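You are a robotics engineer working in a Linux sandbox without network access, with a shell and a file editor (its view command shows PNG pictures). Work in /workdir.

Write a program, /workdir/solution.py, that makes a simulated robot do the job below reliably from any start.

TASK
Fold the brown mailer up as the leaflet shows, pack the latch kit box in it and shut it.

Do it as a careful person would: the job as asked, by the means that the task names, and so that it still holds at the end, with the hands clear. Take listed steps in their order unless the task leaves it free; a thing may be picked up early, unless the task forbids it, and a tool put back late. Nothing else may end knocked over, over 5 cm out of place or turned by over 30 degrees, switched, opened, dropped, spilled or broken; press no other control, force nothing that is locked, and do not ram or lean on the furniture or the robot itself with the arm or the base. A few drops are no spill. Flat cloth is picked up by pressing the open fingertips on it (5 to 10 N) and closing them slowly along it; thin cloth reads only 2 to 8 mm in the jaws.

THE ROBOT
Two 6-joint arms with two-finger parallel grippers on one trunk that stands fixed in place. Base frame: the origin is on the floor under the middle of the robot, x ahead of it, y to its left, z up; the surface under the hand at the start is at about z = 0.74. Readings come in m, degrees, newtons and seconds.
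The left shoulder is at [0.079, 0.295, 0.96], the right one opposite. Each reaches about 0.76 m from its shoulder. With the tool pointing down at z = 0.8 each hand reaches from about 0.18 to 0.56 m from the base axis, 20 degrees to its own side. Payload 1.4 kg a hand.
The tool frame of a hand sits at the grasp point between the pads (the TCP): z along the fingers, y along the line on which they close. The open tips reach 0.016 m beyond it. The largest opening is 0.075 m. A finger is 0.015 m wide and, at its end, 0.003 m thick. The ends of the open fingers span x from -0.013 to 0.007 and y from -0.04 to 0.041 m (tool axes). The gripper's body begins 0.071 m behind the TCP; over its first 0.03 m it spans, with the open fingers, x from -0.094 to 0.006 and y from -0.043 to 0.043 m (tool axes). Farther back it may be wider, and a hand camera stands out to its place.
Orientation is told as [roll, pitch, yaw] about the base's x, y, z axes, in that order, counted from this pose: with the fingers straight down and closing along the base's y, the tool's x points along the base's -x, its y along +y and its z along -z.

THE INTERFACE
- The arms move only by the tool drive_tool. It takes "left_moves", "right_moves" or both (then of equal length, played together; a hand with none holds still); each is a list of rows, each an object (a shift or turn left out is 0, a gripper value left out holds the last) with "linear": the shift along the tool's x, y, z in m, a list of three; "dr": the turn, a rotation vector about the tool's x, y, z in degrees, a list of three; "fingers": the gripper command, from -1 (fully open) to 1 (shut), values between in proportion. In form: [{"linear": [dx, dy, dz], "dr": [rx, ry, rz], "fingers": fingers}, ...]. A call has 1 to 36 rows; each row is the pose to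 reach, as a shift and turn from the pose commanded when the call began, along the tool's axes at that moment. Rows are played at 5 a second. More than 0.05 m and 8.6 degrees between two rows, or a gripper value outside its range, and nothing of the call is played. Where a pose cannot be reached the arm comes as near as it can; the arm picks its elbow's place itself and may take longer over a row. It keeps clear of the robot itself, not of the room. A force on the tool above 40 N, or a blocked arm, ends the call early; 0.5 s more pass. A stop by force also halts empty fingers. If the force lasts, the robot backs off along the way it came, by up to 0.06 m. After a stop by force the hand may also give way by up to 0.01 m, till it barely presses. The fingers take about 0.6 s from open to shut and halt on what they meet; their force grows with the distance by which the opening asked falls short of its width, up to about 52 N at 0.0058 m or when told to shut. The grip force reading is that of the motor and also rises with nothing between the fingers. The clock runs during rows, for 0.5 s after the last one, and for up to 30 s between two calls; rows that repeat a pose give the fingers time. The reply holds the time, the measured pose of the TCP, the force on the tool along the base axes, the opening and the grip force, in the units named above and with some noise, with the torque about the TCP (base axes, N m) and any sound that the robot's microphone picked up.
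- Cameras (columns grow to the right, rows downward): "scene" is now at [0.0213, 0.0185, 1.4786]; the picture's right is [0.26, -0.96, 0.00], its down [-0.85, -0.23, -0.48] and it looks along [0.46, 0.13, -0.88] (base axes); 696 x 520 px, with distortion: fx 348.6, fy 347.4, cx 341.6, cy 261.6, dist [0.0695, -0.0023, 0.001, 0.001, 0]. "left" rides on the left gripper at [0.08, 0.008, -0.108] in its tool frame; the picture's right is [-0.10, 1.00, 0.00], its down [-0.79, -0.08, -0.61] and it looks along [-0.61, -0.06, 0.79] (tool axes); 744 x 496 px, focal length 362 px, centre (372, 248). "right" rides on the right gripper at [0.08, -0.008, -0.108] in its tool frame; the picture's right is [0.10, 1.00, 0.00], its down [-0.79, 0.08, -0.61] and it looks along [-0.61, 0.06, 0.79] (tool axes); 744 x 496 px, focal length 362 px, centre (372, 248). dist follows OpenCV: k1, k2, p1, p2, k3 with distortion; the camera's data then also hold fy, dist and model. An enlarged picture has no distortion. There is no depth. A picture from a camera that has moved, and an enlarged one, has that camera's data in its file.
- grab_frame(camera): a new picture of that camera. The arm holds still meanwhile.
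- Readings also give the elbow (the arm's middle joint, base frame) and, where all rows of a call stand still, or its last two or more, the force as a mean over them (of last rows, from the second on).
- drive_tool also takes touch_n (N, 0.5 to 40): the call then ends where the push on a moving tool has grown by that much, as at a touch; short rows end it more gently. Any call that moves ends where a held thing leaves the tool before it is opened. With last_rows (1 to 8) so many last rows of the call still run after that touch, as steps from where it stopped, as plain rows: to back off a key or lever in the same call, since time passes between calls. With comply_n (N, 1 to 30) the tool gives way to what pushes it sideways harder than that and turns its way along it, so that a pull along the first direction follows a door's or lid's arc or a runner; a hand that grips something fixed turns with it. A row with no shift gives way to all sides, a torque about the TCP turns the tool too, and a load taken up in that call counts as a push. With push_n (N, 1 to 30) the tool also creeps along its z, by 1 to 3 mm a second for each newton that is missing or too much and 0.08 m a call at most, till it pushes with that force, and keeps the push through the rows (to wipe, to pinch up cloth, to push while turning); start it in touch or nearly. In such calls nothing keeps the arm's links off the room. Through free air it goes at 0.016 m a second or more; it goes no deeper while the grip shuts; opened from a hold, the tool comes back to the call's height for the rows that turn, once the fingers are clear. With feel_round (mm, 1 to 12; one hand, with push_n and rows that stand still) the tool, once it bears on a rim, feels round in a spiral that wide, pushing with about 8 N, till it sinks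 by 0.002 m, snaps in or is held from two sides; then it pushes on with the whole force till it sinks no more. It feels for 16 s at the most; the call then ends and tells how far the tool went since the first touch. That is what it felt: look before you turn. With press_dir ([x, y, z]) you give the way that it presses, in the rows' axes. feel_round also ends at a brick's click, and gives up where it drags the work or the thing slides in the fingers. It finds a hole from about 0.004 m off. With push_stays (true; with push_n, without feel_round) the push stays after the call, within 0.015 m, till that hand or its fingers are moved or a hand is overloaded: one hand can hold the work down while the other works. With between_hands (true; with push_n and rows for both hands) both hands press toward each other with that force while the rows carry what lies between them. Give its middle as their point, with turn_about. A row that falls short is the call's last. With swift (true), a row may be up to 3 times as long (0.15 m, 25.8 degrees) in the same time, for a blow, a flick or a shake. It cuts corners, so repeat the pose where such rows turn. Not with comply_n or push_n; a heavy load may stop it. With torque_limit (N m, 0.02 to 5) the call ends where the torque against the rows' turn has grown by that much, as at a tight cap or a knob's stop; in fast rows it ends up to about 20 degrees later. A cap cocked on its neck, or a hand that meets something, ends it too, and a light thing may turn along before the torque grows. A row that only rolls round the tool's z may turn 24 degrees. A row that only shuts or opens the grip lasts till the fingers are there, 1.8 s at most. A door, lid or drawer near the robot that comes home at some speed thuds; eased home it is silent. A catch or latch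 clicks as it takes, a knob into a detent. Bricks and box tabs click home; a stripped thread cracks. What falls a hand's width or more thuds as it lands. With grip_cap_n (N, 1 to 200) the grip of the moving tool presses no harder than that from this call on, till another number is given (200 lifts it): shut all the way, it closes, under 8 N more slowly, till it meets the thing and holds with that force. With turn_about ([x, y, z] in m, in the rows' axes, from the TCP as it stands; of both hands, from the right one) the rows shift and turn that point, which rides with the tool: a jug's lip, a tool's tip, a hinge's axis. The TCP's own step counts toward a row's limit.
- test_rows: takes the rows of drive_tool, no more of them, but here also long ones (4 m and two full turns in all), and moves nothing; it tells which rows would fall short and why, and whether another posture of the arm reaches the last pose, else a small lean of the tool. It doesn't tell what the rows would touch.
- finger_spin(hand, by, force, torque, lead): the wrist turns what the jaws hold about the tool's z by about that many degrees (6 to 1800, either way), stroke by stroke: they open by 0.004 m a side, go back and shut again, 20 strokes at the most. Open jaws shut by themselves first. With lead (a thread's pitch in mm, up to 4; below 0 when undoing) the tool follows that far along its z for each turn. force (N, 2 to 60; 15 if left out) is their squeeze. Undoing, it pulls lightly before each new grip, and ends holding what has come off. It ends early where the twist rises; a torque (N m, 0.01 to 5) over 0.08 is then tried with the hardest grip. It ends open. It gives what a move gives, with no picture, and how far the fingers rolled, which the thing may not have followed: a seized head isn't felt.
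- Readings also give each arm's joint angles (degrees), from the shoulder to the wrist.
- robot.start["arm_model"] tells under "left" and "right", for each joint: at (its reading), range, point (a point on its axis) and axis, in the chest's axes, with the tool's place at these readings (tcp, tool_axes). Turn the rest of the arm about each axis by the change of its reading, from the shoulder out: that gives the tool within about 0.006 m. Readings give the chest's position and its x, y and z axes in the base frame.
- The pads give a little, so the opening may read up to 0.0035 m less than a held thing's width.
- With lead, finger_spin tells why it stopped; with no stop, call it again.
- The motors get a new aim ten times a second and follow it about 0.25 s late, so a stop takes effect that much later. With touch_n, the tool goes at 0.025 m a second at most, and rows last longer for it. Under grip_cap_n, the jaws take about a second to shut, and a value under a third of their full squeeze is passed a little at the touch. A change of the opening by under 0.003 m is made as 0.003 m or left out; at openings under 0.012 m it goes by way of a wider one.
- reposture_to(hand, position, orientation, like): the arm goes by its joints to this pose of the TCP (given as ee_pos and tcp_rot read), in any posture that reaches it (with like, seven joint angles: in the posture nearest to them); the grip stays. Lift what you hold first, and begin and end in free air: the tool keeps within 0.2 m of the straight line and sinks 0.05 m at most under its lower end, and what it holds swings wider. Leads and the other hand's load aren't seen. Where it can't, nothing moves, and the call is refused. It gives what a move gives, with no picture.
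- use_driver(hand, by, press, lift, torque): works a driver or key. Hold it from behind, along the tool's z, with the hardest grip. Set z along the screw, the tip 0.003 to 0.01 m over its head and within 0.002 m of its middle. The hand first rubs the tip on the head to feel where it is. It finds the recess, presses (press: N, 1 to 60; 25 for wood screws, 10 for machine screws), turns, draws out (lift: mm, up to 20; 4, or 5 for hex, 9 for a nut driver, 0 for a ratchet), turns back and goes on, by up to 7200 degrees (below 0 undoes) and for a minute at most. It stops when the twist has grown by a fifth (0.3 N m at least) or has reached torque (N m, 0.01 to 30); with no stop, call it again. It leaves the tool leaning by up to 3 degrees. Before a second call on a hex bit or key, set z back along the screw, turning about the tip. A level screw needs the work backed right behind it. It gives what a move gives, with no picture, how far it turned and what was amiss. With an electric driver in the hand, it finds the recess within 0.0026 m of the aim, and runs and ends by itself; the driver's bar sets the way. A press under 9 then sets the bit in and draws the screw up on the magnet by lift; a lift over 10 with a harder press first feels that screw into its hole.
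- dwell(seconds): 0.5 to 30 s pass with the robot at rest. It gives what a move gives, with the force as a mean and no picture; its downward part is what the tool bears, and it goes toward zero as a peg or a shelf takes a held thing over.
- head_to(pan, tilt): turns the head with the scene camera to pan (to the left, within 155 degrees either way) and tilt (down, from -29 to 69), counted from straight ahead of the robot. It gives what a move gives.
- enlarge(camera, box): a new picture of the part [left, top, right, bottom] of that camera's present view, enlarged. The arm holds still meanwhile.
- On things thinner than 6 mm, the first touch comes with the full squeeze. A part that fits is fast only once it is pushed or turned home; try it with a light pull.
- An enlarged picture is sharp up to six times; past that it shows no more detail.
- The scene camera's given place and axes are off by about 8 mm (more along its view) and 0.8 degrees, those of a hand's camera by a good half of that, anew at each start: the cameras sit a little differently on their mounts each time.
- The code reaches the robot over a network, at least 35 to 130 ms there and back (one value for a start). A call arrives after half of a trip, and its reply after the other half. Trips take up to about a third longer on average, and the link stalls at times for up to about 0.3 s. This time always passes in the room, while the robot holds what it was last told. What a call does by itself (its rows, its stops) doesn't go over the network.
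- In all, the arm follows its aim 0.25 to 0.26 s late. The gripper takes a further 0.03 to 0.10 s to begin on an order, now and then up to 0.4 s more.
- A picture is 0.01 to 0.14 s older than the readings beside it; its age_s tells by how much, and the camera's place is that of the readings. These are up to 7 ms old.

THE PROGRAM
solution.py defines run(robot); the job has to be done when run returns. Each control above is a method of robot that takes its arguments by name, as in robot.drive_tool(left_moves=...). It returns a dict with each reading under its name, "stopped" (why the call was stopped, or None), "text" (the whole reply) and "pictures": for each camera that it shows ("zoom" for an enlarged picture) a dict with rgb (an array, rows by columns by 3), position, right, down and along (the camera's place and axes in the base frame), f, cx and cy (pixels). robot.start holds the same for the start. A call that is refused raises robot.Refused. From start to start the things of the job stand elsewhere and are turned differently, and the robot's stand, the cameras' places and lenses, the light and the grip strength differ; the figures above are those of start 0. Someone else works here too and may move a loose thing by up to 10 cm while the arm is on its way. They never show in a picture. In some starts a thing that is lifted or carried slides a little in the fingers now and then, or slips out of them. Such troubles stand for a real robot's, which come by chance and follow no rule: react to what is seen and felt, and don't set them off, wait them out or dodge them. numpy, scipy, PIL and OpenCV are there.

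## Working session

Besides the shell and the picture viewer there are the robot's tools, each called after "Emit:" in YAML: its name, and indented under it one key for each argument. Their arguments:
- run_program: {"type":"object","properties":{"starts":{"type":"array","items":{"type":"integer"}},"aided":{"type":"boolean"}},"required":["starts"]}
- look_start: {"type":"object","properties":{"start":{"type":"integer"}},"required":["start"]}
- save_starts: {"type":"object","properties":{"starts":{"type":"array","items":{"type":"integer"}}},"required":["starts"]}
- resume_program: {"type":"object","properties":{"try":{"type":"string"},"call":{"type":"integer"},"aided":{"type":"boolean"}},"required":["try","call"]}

Start 0 reads:
clock: 0.0
left_ee_pos: [0.3325, 0.2107, 0.9516]
left_tcp_rot: [-0.5, 0.1, -0.2]
left_ft_force: [0.8, -0.1, 0.1]
left_torque: [0.02, -0.01, 0.01]
left_opening: 0.0749
left_grasp_force: 0.0
left_joint angles: [15.5, 12.6, 0.0, 97.0, 70.3, 89.5, 15.3]
left_elbow: [0.135, 0.2789, 1.2179]
right_ee_pos: [0.2921, -0.4119, 0.9489]
right_tcp_rot: [-0.5, 0.8, 0.0]
right_ft_force: [0.4, 0.7, -0.1]
right_torque: [0.01, 0.02, 0.01]
right_opening: 0.0749
right_grasp_force: 0.0
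right_joint angles: [-21.7, 6.6, 0.0, 104.9, 69.1, 90.8, -21.7]
right_elbow: [0.1068, -0.3189, 1.2221]
chest position: [0.0002, 0.0001, 0.9601]
chest axes: [[1.0, 0.0004, 0.0], [-0.0004, 1.0, 0.0], [0.0, 0.0, 1.0]]
head pan, tilt: [15.3, 61.6]
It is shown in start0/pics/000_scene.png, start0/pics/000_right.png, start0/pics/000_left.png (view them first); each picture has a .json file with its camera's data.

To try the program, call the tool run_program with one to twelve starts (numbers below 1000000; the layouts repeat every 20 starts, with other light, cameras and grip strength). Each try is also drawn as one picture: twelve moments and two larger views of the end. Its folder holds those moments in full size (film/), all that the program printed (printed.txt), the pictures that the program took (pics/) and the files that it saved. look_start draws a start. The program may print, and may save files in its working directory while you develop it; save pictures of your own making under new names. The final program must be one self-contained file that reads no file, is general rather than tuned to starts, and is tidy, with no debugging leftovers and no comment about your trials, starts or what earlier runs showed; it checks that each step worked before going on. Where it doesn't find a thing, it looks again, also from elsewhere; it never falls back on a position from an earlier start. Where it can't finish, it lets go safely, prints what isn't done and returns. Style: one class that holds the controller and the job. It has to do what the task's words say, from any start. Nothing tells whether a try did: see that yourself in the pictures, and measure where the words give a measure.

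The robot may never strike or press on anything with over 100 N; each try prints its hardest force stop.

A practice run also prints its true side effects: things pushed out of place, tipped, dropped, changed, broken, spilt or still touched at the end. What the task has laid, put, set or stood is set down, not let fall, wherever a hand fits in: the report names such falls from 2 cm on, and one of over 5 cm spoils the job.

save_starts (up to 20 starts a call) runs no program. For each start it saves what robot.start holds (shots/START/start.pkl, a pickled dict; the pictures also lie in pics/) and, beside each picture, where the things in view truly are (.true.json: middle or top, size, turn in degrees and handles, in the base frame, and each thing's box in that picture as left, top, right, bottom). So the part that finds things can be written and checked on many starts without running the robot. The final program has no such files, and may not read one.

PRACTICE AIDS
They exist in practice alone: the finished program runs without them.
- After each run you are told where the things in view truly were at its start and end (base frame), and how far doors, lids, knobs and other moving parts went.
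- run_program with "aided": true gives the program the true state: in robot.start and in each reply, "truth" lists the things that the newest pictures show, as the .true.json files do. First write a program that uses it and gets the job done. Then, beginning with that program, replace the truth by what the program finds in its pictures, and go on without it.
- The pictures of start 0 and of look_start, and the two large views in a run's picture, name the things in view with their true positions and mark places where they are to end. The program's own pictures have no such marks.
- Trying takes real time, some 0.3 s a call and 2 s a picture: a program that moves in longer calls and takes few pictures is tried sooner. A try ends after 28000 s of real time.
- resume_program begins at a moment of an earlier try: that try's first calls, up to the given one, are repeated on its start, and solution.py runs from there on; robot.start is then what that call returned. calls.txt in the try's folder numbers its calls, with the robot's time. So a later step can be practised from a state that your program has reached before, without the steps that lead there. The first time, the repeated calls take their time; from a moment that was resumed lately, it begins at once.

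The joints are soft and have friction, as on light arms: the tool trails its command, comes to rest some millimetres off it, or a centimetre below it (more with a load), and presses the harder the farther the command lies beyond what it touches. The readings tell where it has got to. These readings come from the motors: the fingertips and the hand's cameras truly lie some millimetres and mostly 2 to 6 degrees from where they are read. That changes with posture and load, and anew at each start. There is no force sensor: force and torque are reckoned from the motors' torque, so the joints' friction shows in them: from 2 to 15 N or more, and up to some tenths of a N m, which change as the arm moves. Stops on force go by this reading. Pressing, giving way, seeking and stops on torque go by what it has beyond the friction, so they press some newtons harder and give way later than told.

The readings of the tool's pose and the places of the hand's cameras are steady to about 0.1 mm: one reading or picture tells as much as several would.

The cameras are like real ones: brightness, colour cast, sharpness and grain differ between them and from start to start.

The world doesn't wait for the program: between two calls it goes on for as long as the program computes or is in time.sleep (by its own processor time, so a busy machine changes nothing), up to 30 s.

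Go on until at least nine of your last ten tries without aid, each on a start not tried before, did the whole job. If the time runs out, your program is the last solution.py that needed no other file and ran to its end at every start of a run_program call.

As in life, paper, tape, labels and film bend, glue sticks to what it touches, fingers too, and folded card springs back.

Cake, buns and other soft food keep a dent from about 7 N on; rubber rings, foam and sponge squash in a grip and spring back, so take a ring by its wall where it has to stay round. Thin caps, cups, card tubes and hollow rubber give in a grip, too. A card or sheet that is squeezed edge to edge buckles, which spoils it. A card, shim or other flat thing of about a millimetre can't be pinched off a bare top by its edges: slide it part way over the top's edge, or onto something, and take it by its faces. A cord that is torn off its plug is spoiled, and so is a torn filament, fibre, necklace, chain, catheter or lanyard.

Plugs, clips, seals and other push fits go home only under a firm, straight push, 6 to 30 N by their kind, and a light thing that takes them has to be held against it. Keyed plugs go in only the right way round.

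```bash
cd /workdir; ls -laR . | head -50; cat start0/pics/*.json; nproc; python3 -V
```

```text
.:
total 16
drwxr-xr-x  4 agent agent 4096 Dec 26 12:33 .
drwxr-xr-x 22 root  root  4096 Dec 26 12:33 ..
drwxr-xr-x  2 agent agent 4096 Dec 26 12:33 pics
drwxr-xr-x  3 agent agent 4096 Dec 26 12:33 start0

./pics:
total 8
drwxr-xr-x 2 agent agent 4096 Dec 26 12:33 .
drwxr-xr-x 4 agent agent 4096 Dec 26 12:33 ..

./start0:
total 12
drwxr-xr-x 3 agent agent 4096 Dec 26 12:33 .
drwxr-xr-x 4 agent agent 4096 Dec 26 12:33 ..
drwxr-xr-x 2 agent agent 4096 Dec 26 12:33 pics

./start0/pics:
total 1496
drwxr-xr-x 2 agent agent   4096 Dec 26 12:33 .
drwxr-xr-x 3 agent agent   4096 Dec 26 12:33 ..
-rw-r--r-- 1 agent agent    199 Jan  1  1970 000_left.json
-rw-r--r-- 1 agent agent 454959 Jan  1  1970 000_left.png
-rw-r--r-- 1 agent agent    200 Jan  1  1970 000_right.json
-rw-r--r-- 1 agent agent 541558 Jan  1  1970 000_right.png
-rw-r--r-- 1 agent agent    274 Jan  1  1970 000_scene.json
-rw-r--r-- 1 agent agent 506301 Jan  1  1970 000_scene.png
{"position": [0.2519, 0.2204, 1.0594], "right": [0.1014, 0.9948, -0.0092], "down": [0.788, -0.0747, 0.6112], "along": [0.6073, -0.0692, -0.7915], "f": 361.6, "cx": 372.0, "cy": 248.0, "age_s": 0.026}{"position": [0.2141, -0.4189, 1.0579], "right": [-0.0961, 0.9954, -0.0075], "down": [0.7963, 0.0814, 0.5994], "along": [0.5972, 0.0516, -0.8004], "f": 361.6, "cx": 372.0, "cy": 248.0, "age_s": 0.023}{"position": [0.0213, 0.0185, 1.4786], "right": [0.2647, -0.9643, 0.0], "down": [-0.8482, -0.2328, -0.4757], "along": [0.4587, 0.1259, -0.8796], "f": 348.6, "cx": 341.6, "cy": 261.6, "fy": 347.4, "dist": [0.0695, -0.0023, 0.001, 0.001, 0], "model": "radial", "age_s": 0.015}2
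Python 3.13.15
```

View /workdir/start0/pics/000_scene.png

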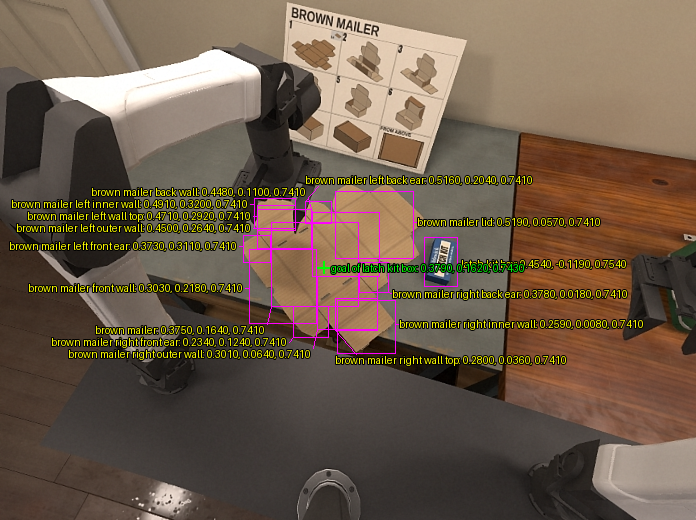

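View /workdir/start0/pics/000_left.png

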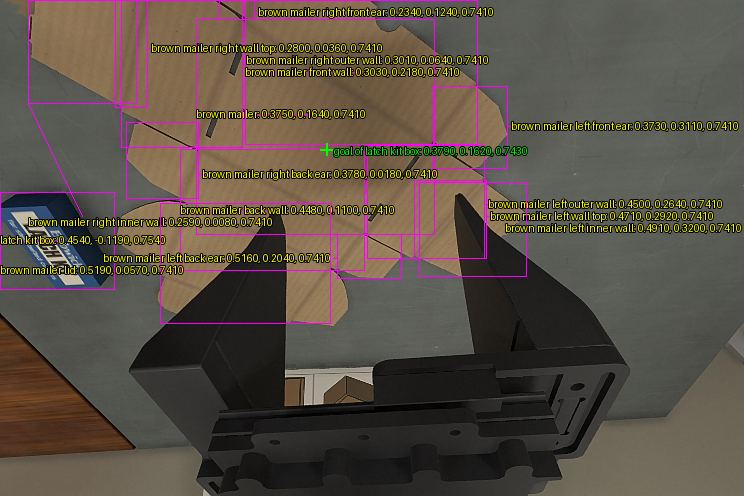

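View /workdir/start0/pics/000_right.png

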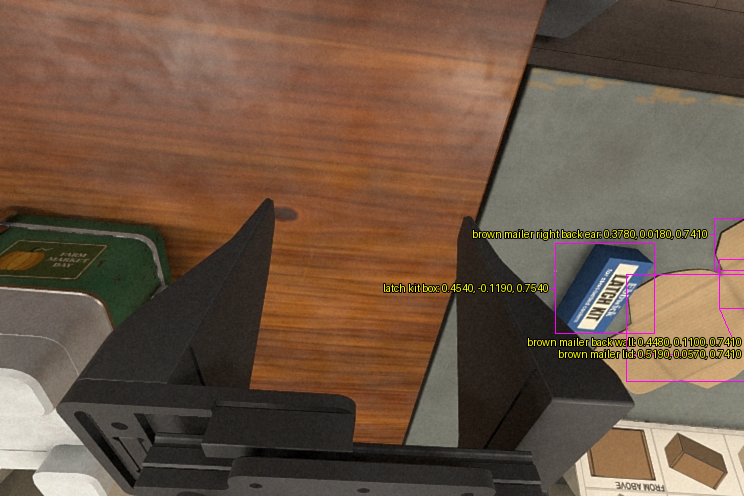

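Emit:
save_starts:
  starts: [0,1,2,3,4,5,6,7,8,9,10,11,12,13,14,15,16,17,18,19]

```text
shots/0: start.pkl, pics/000_scene.true.json, pics/000_right.true.json, pics/000_left.true.json
shots/1: start.pkl, pics/000_scene.true.json, pics/000_right.true.json, pics/000_left.true.json
shots/2: start.pkl, pics/000_scene.true.json, pics/000_right.true.json, pics/000_left.true.json
shots/3: start.pkl, pics/000_scene.true.json, pics/000_right.true.json, pics/000_left.true.json
shots/4: start.pkl, pics/000_scene.true.json, pics/000_right.true.json, pics/000_left.true.json
shots/5: start.pkl, pics/000_scene.true.json, pics/000_right.true.json, pics/000_left.true.json
shots/6: start.pkl, pics/000_scene.true.json, pics/000_right.true.json, pics/000_left.true.json
shots/7: start.pkl, pics/000_scene.true.json, pics/000_right.true.json, pics/000_left.true.json
shots/8: start.pkl, pics/000_scene.true.json, pics/000_right.true.json, pics/000_left.true.json
shots/9: start.pkl, pics/000_scene.true.json, pics/000_right.true.json, pics/000_left.true.json
shots/10: start.pkl, pics/000_scene.true.json, pics/000_right.true.json, pics/000_left.true.json
shots/11: start.pkl, pics/000_scene.true.json, pics/000_right.true.json, pics/000_left.true.json
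shots/12: start.pkl, pics/000_scene.true.json, pics/000_right.true.json, pics/000_left.true.json
shots/13: start.pkl, pics/000_scene.true.json, pics/000_right.true.json, pics/000_left.true.json
shots/14: start.pkl, pics/000_scene.true.json, pics/000_right.true.json, pics/000_left.true.json
shots/15: start.pkl, pics/000_scene.true.json, pics/000_right.true.json, pics/000_left.true.json
shots/16: start.pkl, pics/000_scene.true.json, pics/000_right.true.json, pics/000_left.true.json
shots/17: start.pkl, pics/000_scene.true.json, pics/000_right.true.json, pics/000_left.true.json
shots/18: start.pkl, pics/000_scene.true.json, pics/000_right.true.json, pics/000_left.true.json
shots/19: start.pkl, pics/000_scene.true.json, pics/000_right.true.json, pics/000_left.true.json
```

```bash
cd /workdir; ls shots/0 shots/0/pics; cat shots/0/pics/000_scene.true.json; python3 -c "
import pickle
d=pickle.load(open('shots/0/start.pkl','rb'))
for k,v in d.items():
    if k=='pictures':
        for c,p in v.items(): print(c,{a:(b if a!='rgb' else b.shape) for a,b in p.items()})
    else: print(k,v)
"; pip list 2>/dev/null
```

```text
shots/0:
pics
start.pkl

shots/0/pics:
000_left.json
000_left.png
000_left.true.json
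000_right.json
000_right.png
000_right.true.json
000_scene.json
000_scene.png
000_scene.true.json
{"time_s": 0.0, "things": [{"name": "brown mailer", "centre": [0.375, 0.164, 0.741], "size": [0.186, 0.118, 0.003], "yaw": -127.0, "tilt": 0, "foot_top_z": [0.74, 0.743], "box": [271, 222, 358, 306]}, {"name": "latch kit box", "centre": [0.454, -0.119, 0.754], "size": [0.104, 0.05, 0.028], "yaw": -2.0, "tilt": 0, "foot_top_z": [0.74, 0.768], "box": [424, 237, 457, 286]}, {"name": "brown mailer inside", "top": [0.379, 0.162, 0.743], "size": [0.142, 0.091], "yaw": -127.0}, {"name": "brown mailer front wall", "centre": [0.303, 0.218, 0.741], "moves": "turns", "axis": [0.6, 0.8, 0.0], "pivot": [0.328, 0.199, 0.741], "now": 0.0, "shut_open": [90.0, 0.0], "box": [249, 249, 316, 323]}, {"name": "brown mailer left front ear", "centre": [0.373, 0.311, 0.741], "handles": [[0.389, 0.325, 0.741]], "moves": "turns", "axis": [0.8, -0.6, 0.0], "pivot": [0.356, 0.291, 0.741], "now": -0.0, "shut_open": [90.0, 0.0], "box": [243, 235, 270, 262]}, {"name": "brown mailer left outer wall", "centre": [0.45, 0.264, 0.741], "moves": "turns", "axis": [0.8, -0.6, 0.0], "pivot": [0.431, 0.239, 0.741], "now": -0.0, "shut_open": [90.0, 0.0], "box": [257, 209, 311, 248]}, {"name": "brown mailer right front ear", "centre": [0.234, 0.124, 0.741], "handles": [[0.225, 0.105, 0.741]], "moves": "turns", "axis": [-0.8, 0.6, 0.0], "pivot": [0.249, 0.146, 0.741], "now": -0.0, "shut_open": [90.0, 0.0], "box": [293, 306, 328, 337]}, {"name": "brown mailer right outer wall", "centre": [0.301, 0.064, 0.741], "moves": "turns", "axis": [-0.8, 0.6, 0.0], "pivot": [0.32, 0.089, 0.741], "now": -0.0, "shut_open": [90.0, 0.0], "box": [317, 276, 377, 329]}, {"name": "brown mailer back wall", "centre": [0.448, 0.11, 0.741], "moves":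 "turns", "axis": [-0.6, -0.8, 0.0], "pivot": [0.423, 0.129, 0.741], "now": -0.0, "shut_open": [90.0, 0.0], "box": [312, 212, 379, 276]}, {"name": "brown mailer left wall top", "centre": [0.471, 0.292, 0.741], "moves": "turns", "axis": [0.8, -0.6, 0.0], "pivot": [0.469, 0.289, 0.741], "now": 0.0, "shut_open": [90.0, 0.0], "box": [257, 205, 295, 230]}, {"name": "brown mailer left back ear", "centre": [0.516, 0.204, 0.741], "handles": [[0.526, 0.223, 0.741]], "moves": "turns", "axis": [0.8, -0.6, 0.0], "pivot": [0.502, 0.182, 0.741], "now": 0.0, "shut_open": [90.0, 0.0], "box": [305, 201, 331, 223]}, {"name": "brown mailer right wall top", "centre": [0.28, 0.036, 0.741], "moves": "turns", "axis": [-0.8, 0.6, 0.0], "pivot": [0.282, 0.039, 0.741], "now": 0.0, "shut_open": [90.0, 0.0], "box": [335, 298, 377, 330]}, {"name": "brown mailer left inner wall", "centre": [0.491, 0.32, 0.741], "handles": [[0.505, 0.338, 0.741]], "moves": "turns", "axis": [0.8, -0.6, 0.0], "pivot": [0.473, 0.295, 0.741], "now": 0.0, "shut_open": [90.0, 0.0], "box": [254, 198, 295, 228]}, {"name": "brown mailer right back ear", "centre": [0.378, 0.018, 0.741], "handles": [[0.362, 0.003, 0.741]], "moves": "turns", "axis": [-0.8, 0.6, 0.0], "pivot": [0.395, 0.037, 0.741], "now": 0.0, "shut_open": [90.0, 0.0], "box": [359, 262, 388, 292]}, {"name": "brown mailer right inner wall", "centre": [0.259, 0.008, 0.741], "handles": [[0.246, -0.01, 0.741]], "moves": "turns", "axis": [-0.8, 0.6, 0.0], "pivot": [0.278, 0.033, 0.741], "now": 0.0, "shut_open": [90.0, 0.0], "box": [337, 300, 395, 353]}, {"name": "brown mailer lid", "centre": [0.519, 0.057, 0.741], "moves": "turns", "axis": [-0.6, -0.8, 0.0], "pivot": [0.473, 0.091, 0.741], "now": -0.0, "shut_open": [90.0, 0.0], "box": [335, 191, 413, 258]}]}stopped None
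text clock: 0.0
left_ee_pos: [0.3325, 0.2107, 0.9516]
left_tcp_rot: [-0.5, 0.1, -0.2]
left_ft_force: [0.8, -0.1, 0.1]
left_torque: [0.02, -0.01, 0.01]
left_opening: 0.0749
left_grasp_force: 0.0
left_joint angles: [15.5, 12.6, 0.0, 97.0, 70.3, 89.5, 15.3]
left_elbow: [0.135, 0.2789, 1.2179]
right_ee_pos: [0.2921, -0.4119, 0.9489]
right_tcp_rot: [-0.5, 0.8, 0.0]
right_ft_force: [0.4, 0.7, -0.1]
right_torque: [0.01, 0.02, 0.01]
right_opening: 0.0749
right_grasp_force: 0.0
right_joint angles: [-21.7, 6.6, 0.0, 104.9, 69.1, 90.8, -21.7]
right_elbow: [0.1068, -0.3189, 1.2221]
chest position: [0.0002, 0.0001, 0.9601]
chest axes: [[1.0, 0.0004, 0.0], [-0.0004, 1.0, 0.0], [0.0, 0.0, 1.0]]
head pan, tilt: [15.3, 61.6]
clock 0.0
left_ee_pos [0.3325, 0.2107, 0.9516]
left_tcp_rot [-0.5, 0.1, -0.2]
left_ft_force [0.8, -0.1, 0.1]
left_torque [0.02, -0.01, 0.01]
left_opening 0.0749
left_grasp_force 0.0
left_joint angles [15.5, 12.6, 0.0, 97.0, 70.3, 89.5, 15.3]
left_elbow [0.135, 0.2789, 1.2179]
right_ee_pos [0.2921, -0.4119, 0.9489]
right_tcp_rot [-0.5, 0.8, 0.0]
right_ft_force [0.4, 0.7, -0.1]
right_torque [0.01, 0.02, 0.01]
right_opening 0.0749
right_grasp_force 0.0
right_joint angles [-21.7, 6.6, 0.0, 104.9, 69.1, 90.8, -21.7]
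right_elbow [0.1068, -0.3189, 1.2221]
chest position [0.0002, 0.0001, 0.9601]
chest axes [[1.0, 0.0004, 0.0], [-0.0004, 1.0, 0.0], [0.0, 0.0, 1.0]]
head pan, tilt [15.3, 61.6]
scene {'position': array([0.0213, 0.0185, 1.4786]), 'right': array([ 0.2647, -0.9643,  0.    ]), 'down': array([-0.8482, -0.2328, -0.4757]), 'along': array([ 0.4587,  0.1259, -0.8796]), 'f': 348.6, 'cx': 341.6, 'cy': 261.6, 'fy': 347.4, 'dist': array([ 0.0695, -0.0023,  0.001 ,  0.001 ,  0.    ]), 'model': 'radial', 'age_s': 0.015, 'rgb': (520, 696, 3)}
right {'position': array([ 0.2141, -0.4189,  1.0579]), 'right': array([-0.0961,  0.9954, -0.0075]), 'down': array([0.7963, 0.0814, 0.5994]), 'along': array([ 0.5972,  0.0516, -0.8004]), 'f': 361.6, 'cx': 372.0, 'cy': 248.0, 'age_s': 0.023, 'rgb': (496, 744, 3)}
left {'position': array([0.2519, 0.2204, 1.0594]), 'right': array([ 0.1014,  0.9948, -0.0092]), 'down': array([ 0.788 , -0.0747,  0.6112]), 'along': array([ 0.6073, -0.0692, -0.7915]), 'f': 361.6, 'cx': 372.0, 'cy': 248.0, 'age_s': 0.026, 'rgb': (496, 744, 3)}
arm_model {'left': {'at': [15.52, 12.62, 0.0, 96.99, 70.33, 89.49, 15.32], 'range': [[-148.0, 173.0], [-88.0, 118.0], [0.0, 0.0], [2.0, 175.0], [-88.0, 88.0], [2.0, 178.0], [-118.0, 118.0]], 'point': [[0.06, 0.3, -0.0409], [0.0793, 0.2946, 0.0], [0.0793, 0.2946, 0.0], [0.1349, 0.2792, 0.2576], [0.3766, 0.212, 0.2319], [0.4148, 0.2015, 0.1579], [0.3767, 0.2117, 0.1226]], 'axis': [[0.0, 0.0, -1.0], [0.2676, 0.9635, 0.0], [0.0, 0.0, 0.0], [0.2676, 0.9635, 0.0], [0.2676, 0.9635, 0.0], [0.9635, -0.2676, 0.001], [0.0014, 0.0088, 1.0]], 'slides': [False, False, False, False, False, False, False], 'tcp': [0.3325, 0.2107, -0.0083], 'tool_axes': [[-1.0, 0.0036, 0.0014], [0.0036, 1.0, -0.0088], [-0.0014, -0.0088, -1.0]]}, 'right': {'at': [-21.72,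 6.59, 0.0, 104.87, 69.13, 90.76, -21.67], 'range': [[-148.0, 173.0], [-88.0, 118.0], [0.0, 0.0], [2.0, 175.0], [-88.0, 88.0], [2.0, 178.0], [-118.0, 118.0]], 'point': [[0.06, -0.3, -0.0409], [0.0786, -0.3074, 0.0], [0.0786, -0.3074, 0.0], [0.1067, -0.3186, 0.2623], [0.3389, -0.4111, 0.2284], [0.3749, -0.4255, 0.154], [0.3377, -0.4112, 0.1191]], 'axis': [[0.0, 0.0, 1.0], [0.3701, 0.929, 0.0], [0.0, 0.0, 0.0], [0.3701, 0.929, 0.0], [0.3701, 0.929, 0.0], [-0.9289, 0.3701, 0.0103], [-0.0145, -0.0085, -0.9999]], 'slides': [False, False, False, False, False, False, False], 'tcp': [0.2918, -0.4122, -0.0112], 'tool_axes': [[-0.9999, 0.001, 0.0145], [0.0008, 1.0, -0.0085], [-0.0145, -0.0085, -0.9999]]}}
```

```bash
cd /workdir; mkdir -p v; python3 -c "
import pickle,numpy as np
from PIL import Image
for g in range(4):
    ims=[pickle.load(open(f'shots/{i}/start.pkl','rb'))['pictures']['scene']['rgb'] for i in range(g*6,min(20,g*6+6))]
    while len(ims)<6: ims.append(ims[0]*0)
    Image.fromarray(np.vstack([np.hstack(ims[:3]),np.hstack(ims[3:])])).save(f'v/all{g}.png')
"
```

```text
(no output)
```

View /workdir/v/all0.png

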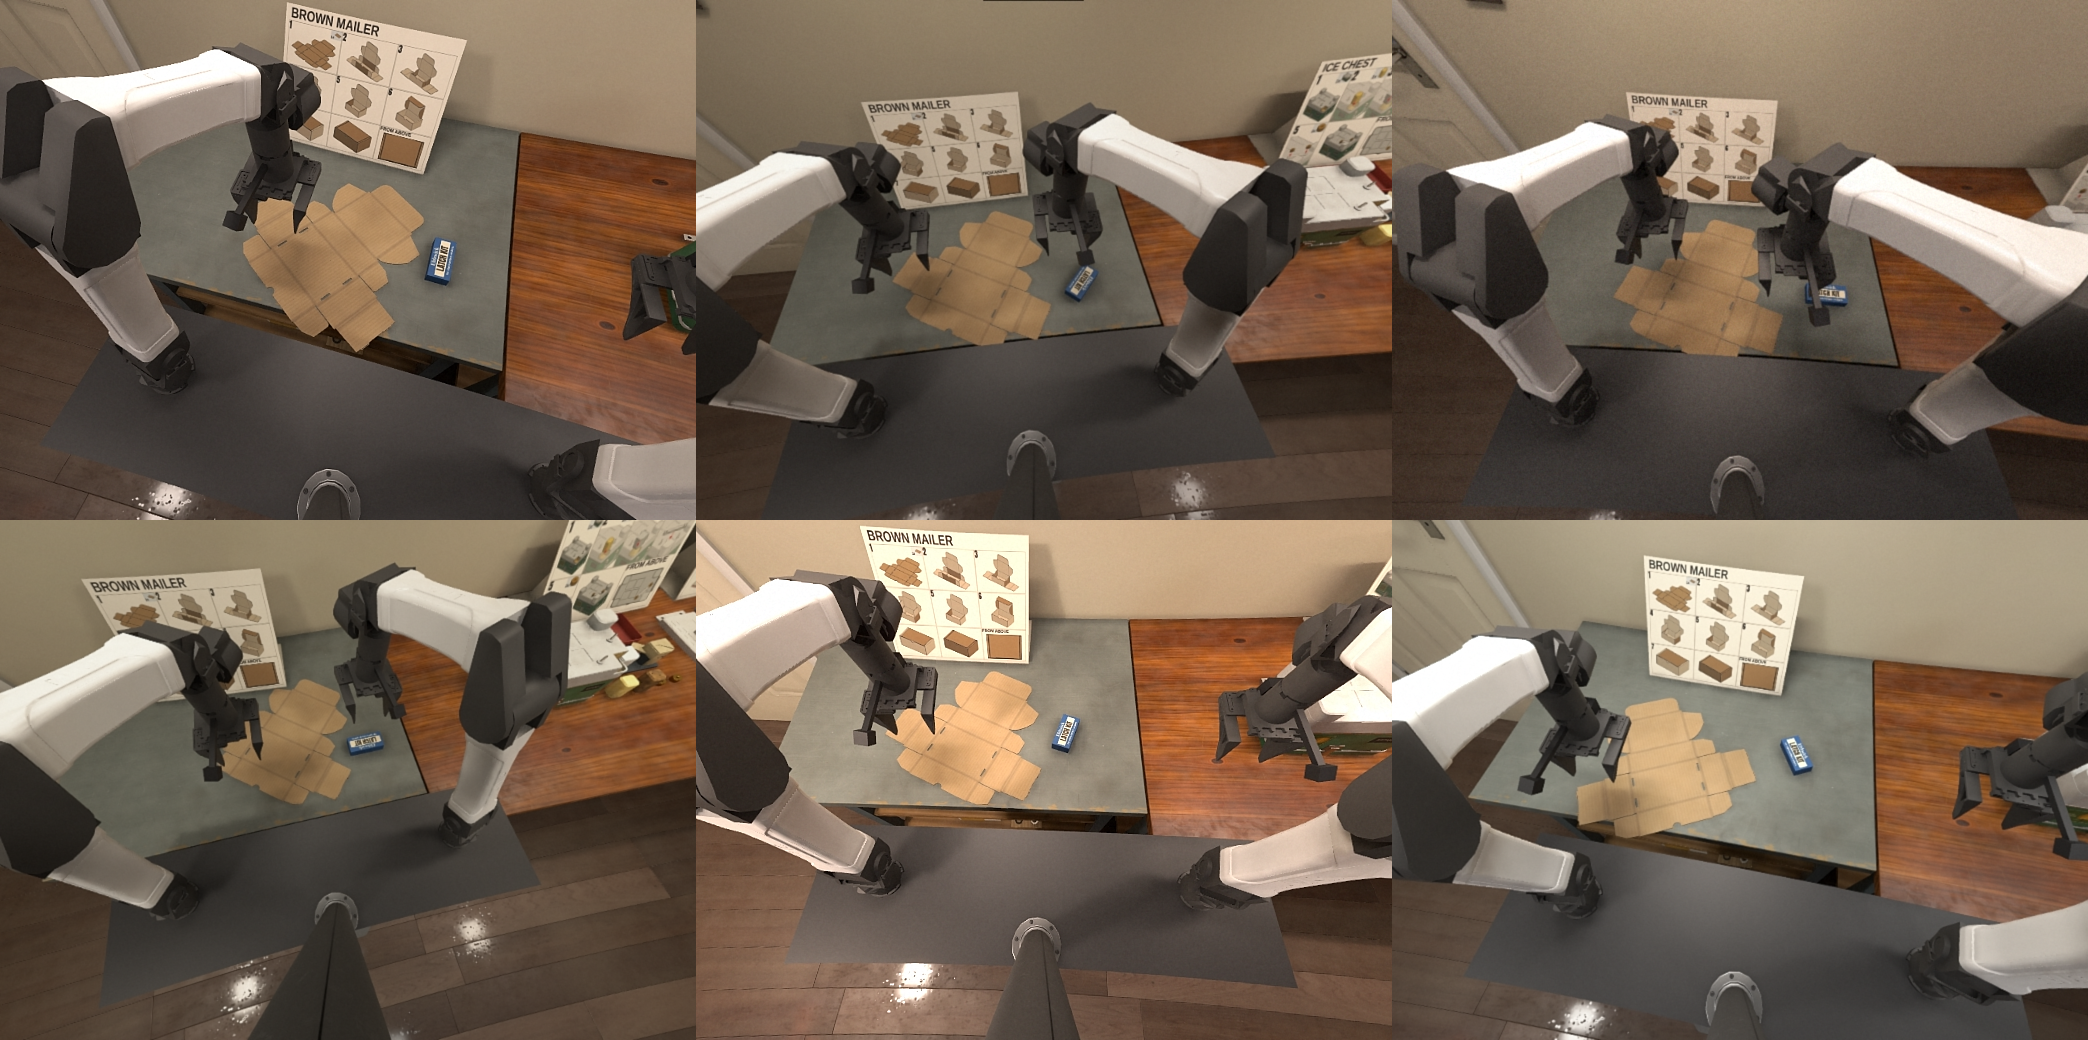

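View /workdir/v/all1.png

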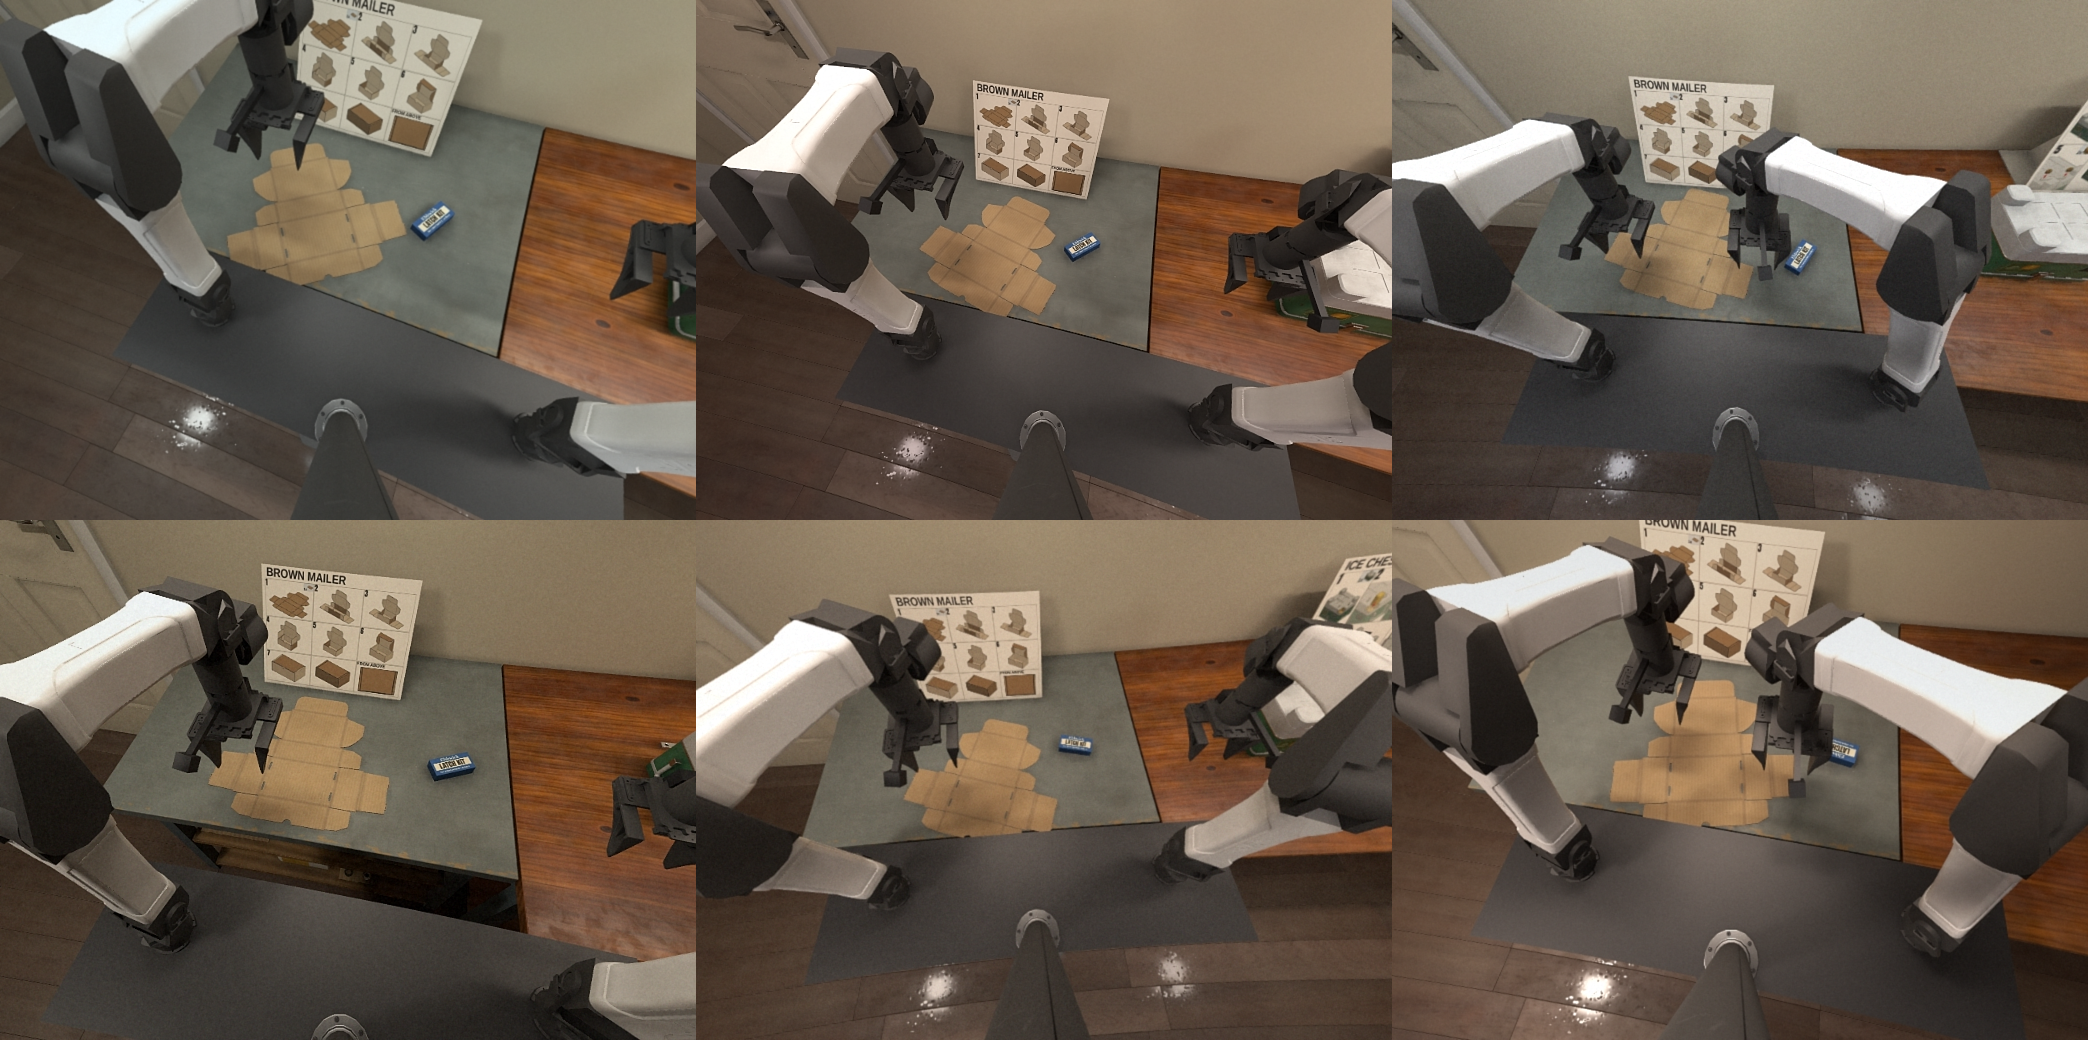

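```bash
cd /workdir; python3 -c "
import json,pickle,numpy as np
for i in range(20):
    T={}
    for c in ['scene','left','right']:
        for t in json.load(open(f'shots/{i}/pics/000_{c}.true.json'))['things']: T[t['name']]=t
    d=pickle.load(open(f'shots/{i}/start.pkl','rb'))
    m=[k for k in T if k.endswith('mailer')][0]
    print(i,m,T[m]['centre'],T[m]['size'],T[m]['yaw'],T[m+' inside']['size'] if m+' inside' in T else None,[(k,T[k]['centre'],T[k]['size'],T[k]['yaw']) for k in T if 'mailer' not in k], len(T), d['left_ee_pos'],d['right_ee_pos'],d['chest position'])
"
```

```text
0 brown mailer [0.375, 0.164, 0.741] [0.186, 0.118, 0.003] -127.0 [0.142, 0.091] [('latch kit box', [0.454, -0.119, 0.754], [0.104, 0.05, 0.028], -2.0)] 16 [0.3325, 0.2107, 0.9516] [0.2921, -0.4119, 0.9489] [0.0002, 0.0001, 0.9601]
1 brown mailer [0.339, 0.136, 0.741] [0.186, 0.118, 0.003] -118.0 [0.142, 0.091] [('latch kit box', [0.332, -0.182, 0.754], [0.104, 0.05, 0.028], 139.0)] 16 [0.3224, 0.229, 0.9517] [0.3146, -0.1109, 0.9838] [0.0001, 0.0, 0.9598]
2 brown mailer [0.313, 0.126, 0.741] [0.186, 0.118, 0.003] -106.0 [0.142, 0.091] [('latch kit box', [0.363, -0.219, 0.754], [0.104, 0.05, 0.028], -92.0)] 16 [0.3455, 0.1905, 0.9529] [0.2598, -0.0823, 0.9898] [0.0001, -0.0, 0.9601]
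3 brown mailer [0.416, 0.082, 0.741] [0.186, 0.118, 0.003] -129.0 [0.142, 0.091] [('latch kit box', [0.387, -0.187, 0.754], [0.104, 0.05, 0.028], 91.0)] 16 [0.3085, 0.1321, 0.9528] [0.3557, -0.1707, 0.9527] [0.0002, -0.0002, 0.9599]
4 brown mailer [0.409, 0.23, 0.741] [0.186, 0.118, 0.003] -115.0 [0.142, 0.091] [('latch kit box', [0.471, -0.062, 0.754], [0.104, 0.05, 0.028], -18.0)] 16 [0.3444, 0.272, 0.9529] [0.3058, -0.3841, 0.9506] [-0.0001, -0.0001, 0.96]
5 brown mailer [0.37, 0.253, 0.741] [0.186, 0.118, 0.003] -64.0 [0.142, 0.091] [('latch kit box', [0.516, -0.066, 0.754], [0.104, 0.05, 0.028], -153.0)] 16 [0.267, 0.3322, 0.9519] [0.3097, -0.3719, 0.9486] [-0.0001, 0.0001, 0.96]
6 brown mailer [0.331, 0.208, 0.741] [0.186, 0.118, 0.003] -55.0 [0.142, 0.091] [('latch kit box', [0.469, -0.056, 0.754], [0.104, 0.05, 0.028], -29.0)] 16 [0.3287, 0.2648, 1.0172] [0.3063, -0.3784, 0.9693] [-0.0001, 0.0, 0.9598]
7 brown mailer [0.33, 0.276, 0.741] [0.186, 0.118, 0.003] -106.0 [0.142, 0.091] [('latch kit box', [0.466, -0.005, 0.754], [0.104, 0.05, 0.028], -45.0)] 16 [0.3068, 0.3395, 1.0326] [0.3159, -0.3476, 0.9502] [0.0, -0.0002, 0.96]
8 brown mailer [0.363, 0.203, 0.741] [0.186, 0.118, 0.003] -103.0 [0.142, 0.091] [('latch kit box', [0.403, -0.169, 0.754], [0.104, 0.05, 0.028], -32.0)] 16 [0.2885, 0.2756, 0.9509] [0.2717, -0.0136, 0.9532] [-0.0, -0.0001, 0.96]
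9 brown mailer [0.45, 0.2, 0.741] [0.186, 0.118, 0.003] -90.0 [0.142, 0.091] [('latch kit box', [0.556, -0.176, 0.754], [0.104, 0.05, 0.028], -65.0)] 16 [0.3145, 0.2406, 1.0049] [0.2922, -0.4157, 0.9515] [-0.0001, -0.0, 0.96]
10 brown mailer [0.302, 0.144, 0.741] [0.186, 0.118, 0.003] -108.0 [0.142, 0.091] [('latch kit box', [0.464, -0.164, 0.754], [0.104, 0.05, 0.028], -104.0)] 16 [0.2807, 0.182, 1.016] [0.2903, -0.4233, 0.9503] [0.0, -0.0, 0.9601]
11 brown mailer [0.313, 0.13, 0.741] [0.186, 0.118, 0.003] -78.0 [0.142, 0.091] [('latch kit box', [0.434, -0.168, 0.754], [0.104, 0.05, 0.028], 79.0)] 16 [0.3401, 0.2034, 0.9527] [0.2714, -0.0409, 0.9527] [0.0, 0.0001, 0.9599]
12 brown mailer [0.387, 0.031, 0.741] [0.186, 0.118, 0.003] -98.0 [0.142, 0.091] [('latch kit box', [0.384, -0.291, 0.754], [0.104, 0.05, 0.028], -95.0)] 16 [0.3154, 0.1167, 0.9523] [0.2413, -0.4865, 1.0038] [0.0001, 0.0002, 0.9601]
13 brown mailer [0.364, 0.087, 0.741] [0.186, 0.118, 0.003] -69.0 [0.142, 0.091] [('latch kit box', [0.332, -0.242, 0.754], [0.104, 0.05, 0.028], 89.0)] 16 [0.3518, 0.1819, 0.9523] [0.3144, -0.1093, 0.9528] [0.0001, -0.0, 0.96]
14 brown mailer [0.351, 0.176, 0.741] [0.186, 0.118, 0.003] -109.0 [0.142, 0.091] [('latch kit box', [0.418, -0.141, 0.754], [0.104, 0.05, 0.028], 0.0)] 16 [0.2989, 0.2588, 0.9974] [0.2962, -0.407, 0.9487] [0.0001, 0.0001, 0.96]
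15 brown mailer [0.348, 0.159, 0.741] [0.186, 0.118, 0.003] -112.0 [0.142, 0.091] [('latch kit box', [0.458, -0.194, 0.754], [0.104, 0.05, 0.028], 18.0)] 16 [0.3369, 0.2048, 0.9518] [0.266, -0.0556, 0.9531] [0.0001, -0.0, 0.96]
16 brown mailer [0.41, 0.073, 0.741] [0.186, 0.118, 0.003] -113.0 [0.142, 0.091] [('latch kit box', [0.458, -0.151, 0.754], [0.104, 0.05, 0.028], 152.0)] 16 [0.3817, 0.1943, 0.9527] [0.3351, -0.5123, 0.9529] [0.0002, 0.0001, 0.9601]
17 brown mailer [0.34, 0.262, 0.741] [0.186, 0.118, 0.003] -97.0 [0.142, 0.091] [('latch kit box', [0.335, -0.055, 0.754], [0.104, 0.05, 0.028], -1.0)] 16 [0.2508, 0.3065, 0.9718] [0.2703, 0.0426, 0.9524] [0.0001, -0.0, 0.9602]
18 brown mailer [0.341, 0.207, 0.741] [0.186, 0.118, 0.003] -84.0 [0.142, 0.091] [('latch kit box', [0.469, -0.128, 0.754], [0.104, 0.05, 0.028], 17.0)] 16 [0.3145, 0.2364, 0.9838] [0.2707, -0.0155, 0.9531] [0.0001, 0.0001, 0.96]
19 brown mailer [0.359, 0.238, 0.741] [0.186, 0.118, 0.003] -71.0 [0.142, 0.091] [('latch kit box', [0.369, -0.063, 0.754], [0.104, 0.05, 0.028], 115.0)] 16 [0.2912, 0.2691, 0.9519] [0.3112, -0.3662, 0.9486] [-0.0, 0.0001, 0.9601]
```

```bash
cd /workdir; cat > solution.py <<'EOF'
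import numpy as np
def run(robot):
    print(robot.start['text'])
    r=robot.reposture_to(hand='left',position=[0.2,0.55,1.0],orientation=[0,0,0])
    print(r['text'])
    r=robot.grab_frame(camera='scene')
    print(r['text'])
    r=robot.enlarge(camera='scene',box=[250,30,430,185])
    print(r['text'])
    for y in (55,95,135):
        for x in (255,305,355):
            r=robot.enlarge(camera='scene',box=[x,y,x+72,y+54])
    r=robot.enlarge(camera='scene',box=[190,160,410,325])
    print({k:(v if k!='rgb' else v.shape) for k,v in r['pictures']['zoom'].items()})
    print([m for m in dir(robot)])
    print(robot.start.get('truth'))
EOF
```

```text
(no output)
```

Emit:
run_program:
  starts: [9]
  aided: true

```text
start 9: the program ran to its end; ended at 3 s after 13 calls; force stops 0; side effects: none; picture: runs/002_start9/film.png
truly, at the start (base frame, m): brown mailer middle [0.45, 0.2, 0.741], turned -90.0 degrees; latch kit box middle [0.556, -0.176, 0.754], turned -65.0 degrees; brown mailer inside top [0.454, 0.2, 0.743], turned -90.0 degrees; brown mailer front wall middle [0.359, 0.2, 0.741], turned to 0.0 degrees (shut 90.0, open 0.0); brown mailer left front ear middle [0.361, 0.317, 0.741], turned to -0.0 degrees (shut 90.0, open 0.0); brown mailer left outer wall middle [0.45, 0.325, 0.741], turned to -0.0 degrees (shut 90.0, open 0.0); brown mailer right front ear middle [0.36, 0.084, 0.741], turned to -0.0 degrees (shut 90.0, open 0.0); brown mailer left wall top middle [0.451, 0.36, 0.741], turned to 0.0 degrees (shut 90.0, open 0.0); brown mailer left inner wall middle [0.451, 0.394, 0.741], turned to 0.0 degrees (shut 90.0, open 0.0); brown mailer right outer wall middle [0.449, 0.075, 0.741], turned to -0.0 degrees (shut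 90.0, open 0.0); brown mailer back wall middle [0.54, 0.199, 0.741], turned to -0.0 degrees (shut 90.0, open 0.0); brown mailer left back ear middle [0.54, 0.315, 0.741], turned to 0.0 degrees (shut 90.0, open 0.0); brown mailer right wall top middle [0.448, 0.04, 0.741], turned to 0.0 degrees (shut 90.0, open 0.0); brown mailer right inner wall middle [0.448, 0.006, 0.741], turned to 0.0 degrees (shut 90.0, open 0.0); brown mailer right back ear middle [0.538, 0.083, 0.741], turned to 0.0 degrees (shut 90.0, open 0.0); brown mailer lid middle [0.629, 0.199, 0.741], turned to -0.0 degrees (shut 90.0, open 0.0)
truly, at the end (base frame, m): brown mailer middle [0.45, 0.2, 0.741], turned -90.0 degrees; latch kit box middle [0.556, -0.176, 0.754], turned -65.0 degrees; brown mailer inside top [0.454, 0.2, 0.743], turned -90.0 degrees; brown mailer left front ear middle [0.361, 0.317, 0.741], turned to -0.0 degrees (shut 90.0, open 0.0); brown mailer left inner wall middle [0.451, 0.394, 0.741], turned to 0.0 degrees (shut 90.0, open 0.0); brown mailer left wall top middle [0.451, 0.36, 0.741], turned to 0.0 degrees (shut 90.0, open 0.0); brown mailer left outer wall middle [0.45, 0.325, 0.741], turned to -0.0 degrees (shut 90.0, open 0.0)
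truly, parts that move: brown mailer front wall turns from 90 (shut) to 0 (open) degrees: 0 at the start, 0 to 0 on the way, 0 at the end; brown mailer left front ear turns from 90 (shut) to 0 (open) degrees: -0 at the start, -0 to -0 on the way, -0 at the end; brown mailer left outer wall turns from 90 (shut) to 0 (open) degrees: -0 at the start, -0 to -0 on the way, -0 at the end; brown mailer right front ear turns from 90 (shut) to 0 (open) degrees: -0 at the start, -0 to -0 on the way, -0 at the end; brown mailer left wall top turns from 90 (shut) to 0 (open) degrees: 0 at the start, 0 to 0 on the way, 0 at the end; brown mailer left inner wall turns from 90 (shut) to 0 (open) degrees: 0 at the start, 0 to 0 on the way, 0 at the end; brown mailer right outer wall turns from 90 (shut) to 0 (open) degrees: -0 at the start, -0 to -0 on the way, -0 at the end; brown mailer back wall turns from 90 (shut) to 0 (open) degrees: -0 at the start, -0 to -0 on the way, -0 at the end
 'shut_open': [90.0, 0.0]}, {'name': 'brown mailer left front ear', 'centre': [0.361, 0.317, 0.741], 'handles': [[0.365, 0.337, 0.741]], 'moves': 'turns', 'axis': [1.0, -0.01, 0.0], 'pivot': [0.359, 0.29, 0.741], 'now': -0.0, 'shut_open': [90.0, 0.0]}, {'name': 'brown mailer left outer wall', 'centre': [0.45, 0.325, 0.741], 'moves': 'turns', 'axis': [1.0, -0.01, 0.0], 'pivot': [0.45, 0.293, 0.741], 'now': -0.0, 'shut_open': [90.0, 0.0]}, {'name': 'brown mailer right front ear', 'centre': [0.36, 0.084, 0.741], 'handles': [[0.363, 0.063, 0.741]], 'moves': 'turns', 'axis': [-1.0, 0.01, 0.0], 'pivot': [0.358, 0.11, 0.741], 'now': -0.0, 'shut_open': [90.0, 0.0]}, {'name': 'brown mailer left wall top', 'centre': [0.451, 0.36, 0.741], 'moves': 'turns', 'axis': [1.0, -0.01, 0.0], 'pivot': [0.451, 0.356, 0.741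], 'now': 0.0, 'shut_open': [90.0, 0.0]}, {'name': 'brown mailer left inner wall', 'centre': [0.451, 0.394, 0.741], 'handles': [[0.451, 0.417, 0.741]], 'moves': 'turns', 'axis': [1.0, -0.01, 0.0], 'pivot': [0.451, 0.363, 0.741], 'now': 0.0, 'shut_open': [90.0, 0.0]}, {'name': 'brown mailer right outer wall', 'centre': [0.449, 0.075, 0.741], 'moves': 'turns', 'axis': [-1.0, 0.01, 0.0], 'pivot': [0.449, 0.106, 0.741], 'now': -0.0, 'shut_open': [90.0, 0.0]}, {'name': 'brown mailer back wall', 'centre': [0.54, 0.199, 0.741], 'moves': 'turns', 'axis': [-0.01, -1.0, 0.0], 'pivot': [0.509, 0.199, 0.741], 'now': -0.0, 'shut_open': [90.0, 0.0]}, {'name': 'brown mailer left back ear', 'centre': [0.54, 0.315, 0.741], 'handles': [[0.536, 0.336, 0.741]], 'moves': 'turns', 'axis': [1.0, -0.01, 0.0], 'pivot': [0.541, 0.289, 0.741], 'now': 0.0, 'shut_open': [90.0, 0.0]}, {'name': 'brown mailer right wall top', 'centre': [0.448, 0.04, 0.741], 'moves': 'turns', 'axis': [-1.0, 0.01, 0.0], 'pivot': [0.449, 0.043, 0.741], 'now': 0.0, 'shut_open': [90.0, 0.0]}, {'name': 'brown mailer right inner wall', 'centre': [0.448, 0.006, 0.741], 'handles': [[0.448, -0.018, 0.741]], 'moves': 'turns', 'axis': [-1.0, 0.01, 0.0], 'pivot': [0.448, 0.037, 0.741], 'now': 0.0, 'shut_open': [90.0, 0.0]}, {'name': 'brown mailer right back ear', 'centre': [0.538, 0.083, 0.741], 'handles': [[0.534, 0.062, 0.741]], 'moves': 'turns', 'axis': [-1.0, 0.01, 0.0], 'pivot': [0.54, 0.109, 0.741], 'now': 0.0, 'shut_open': [90.0, 0.0]}, {'name': 'brown mailer lid', 'centre': [0.629, 0.199, 0.741], 'moves': 'turns', 'axis': [-0.01, -1.0, 0.0], 'pivot': [0.572, 0.199, 0.741], 'now': -0.0, 'shut_open': [90.0, 0.0]}]
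```

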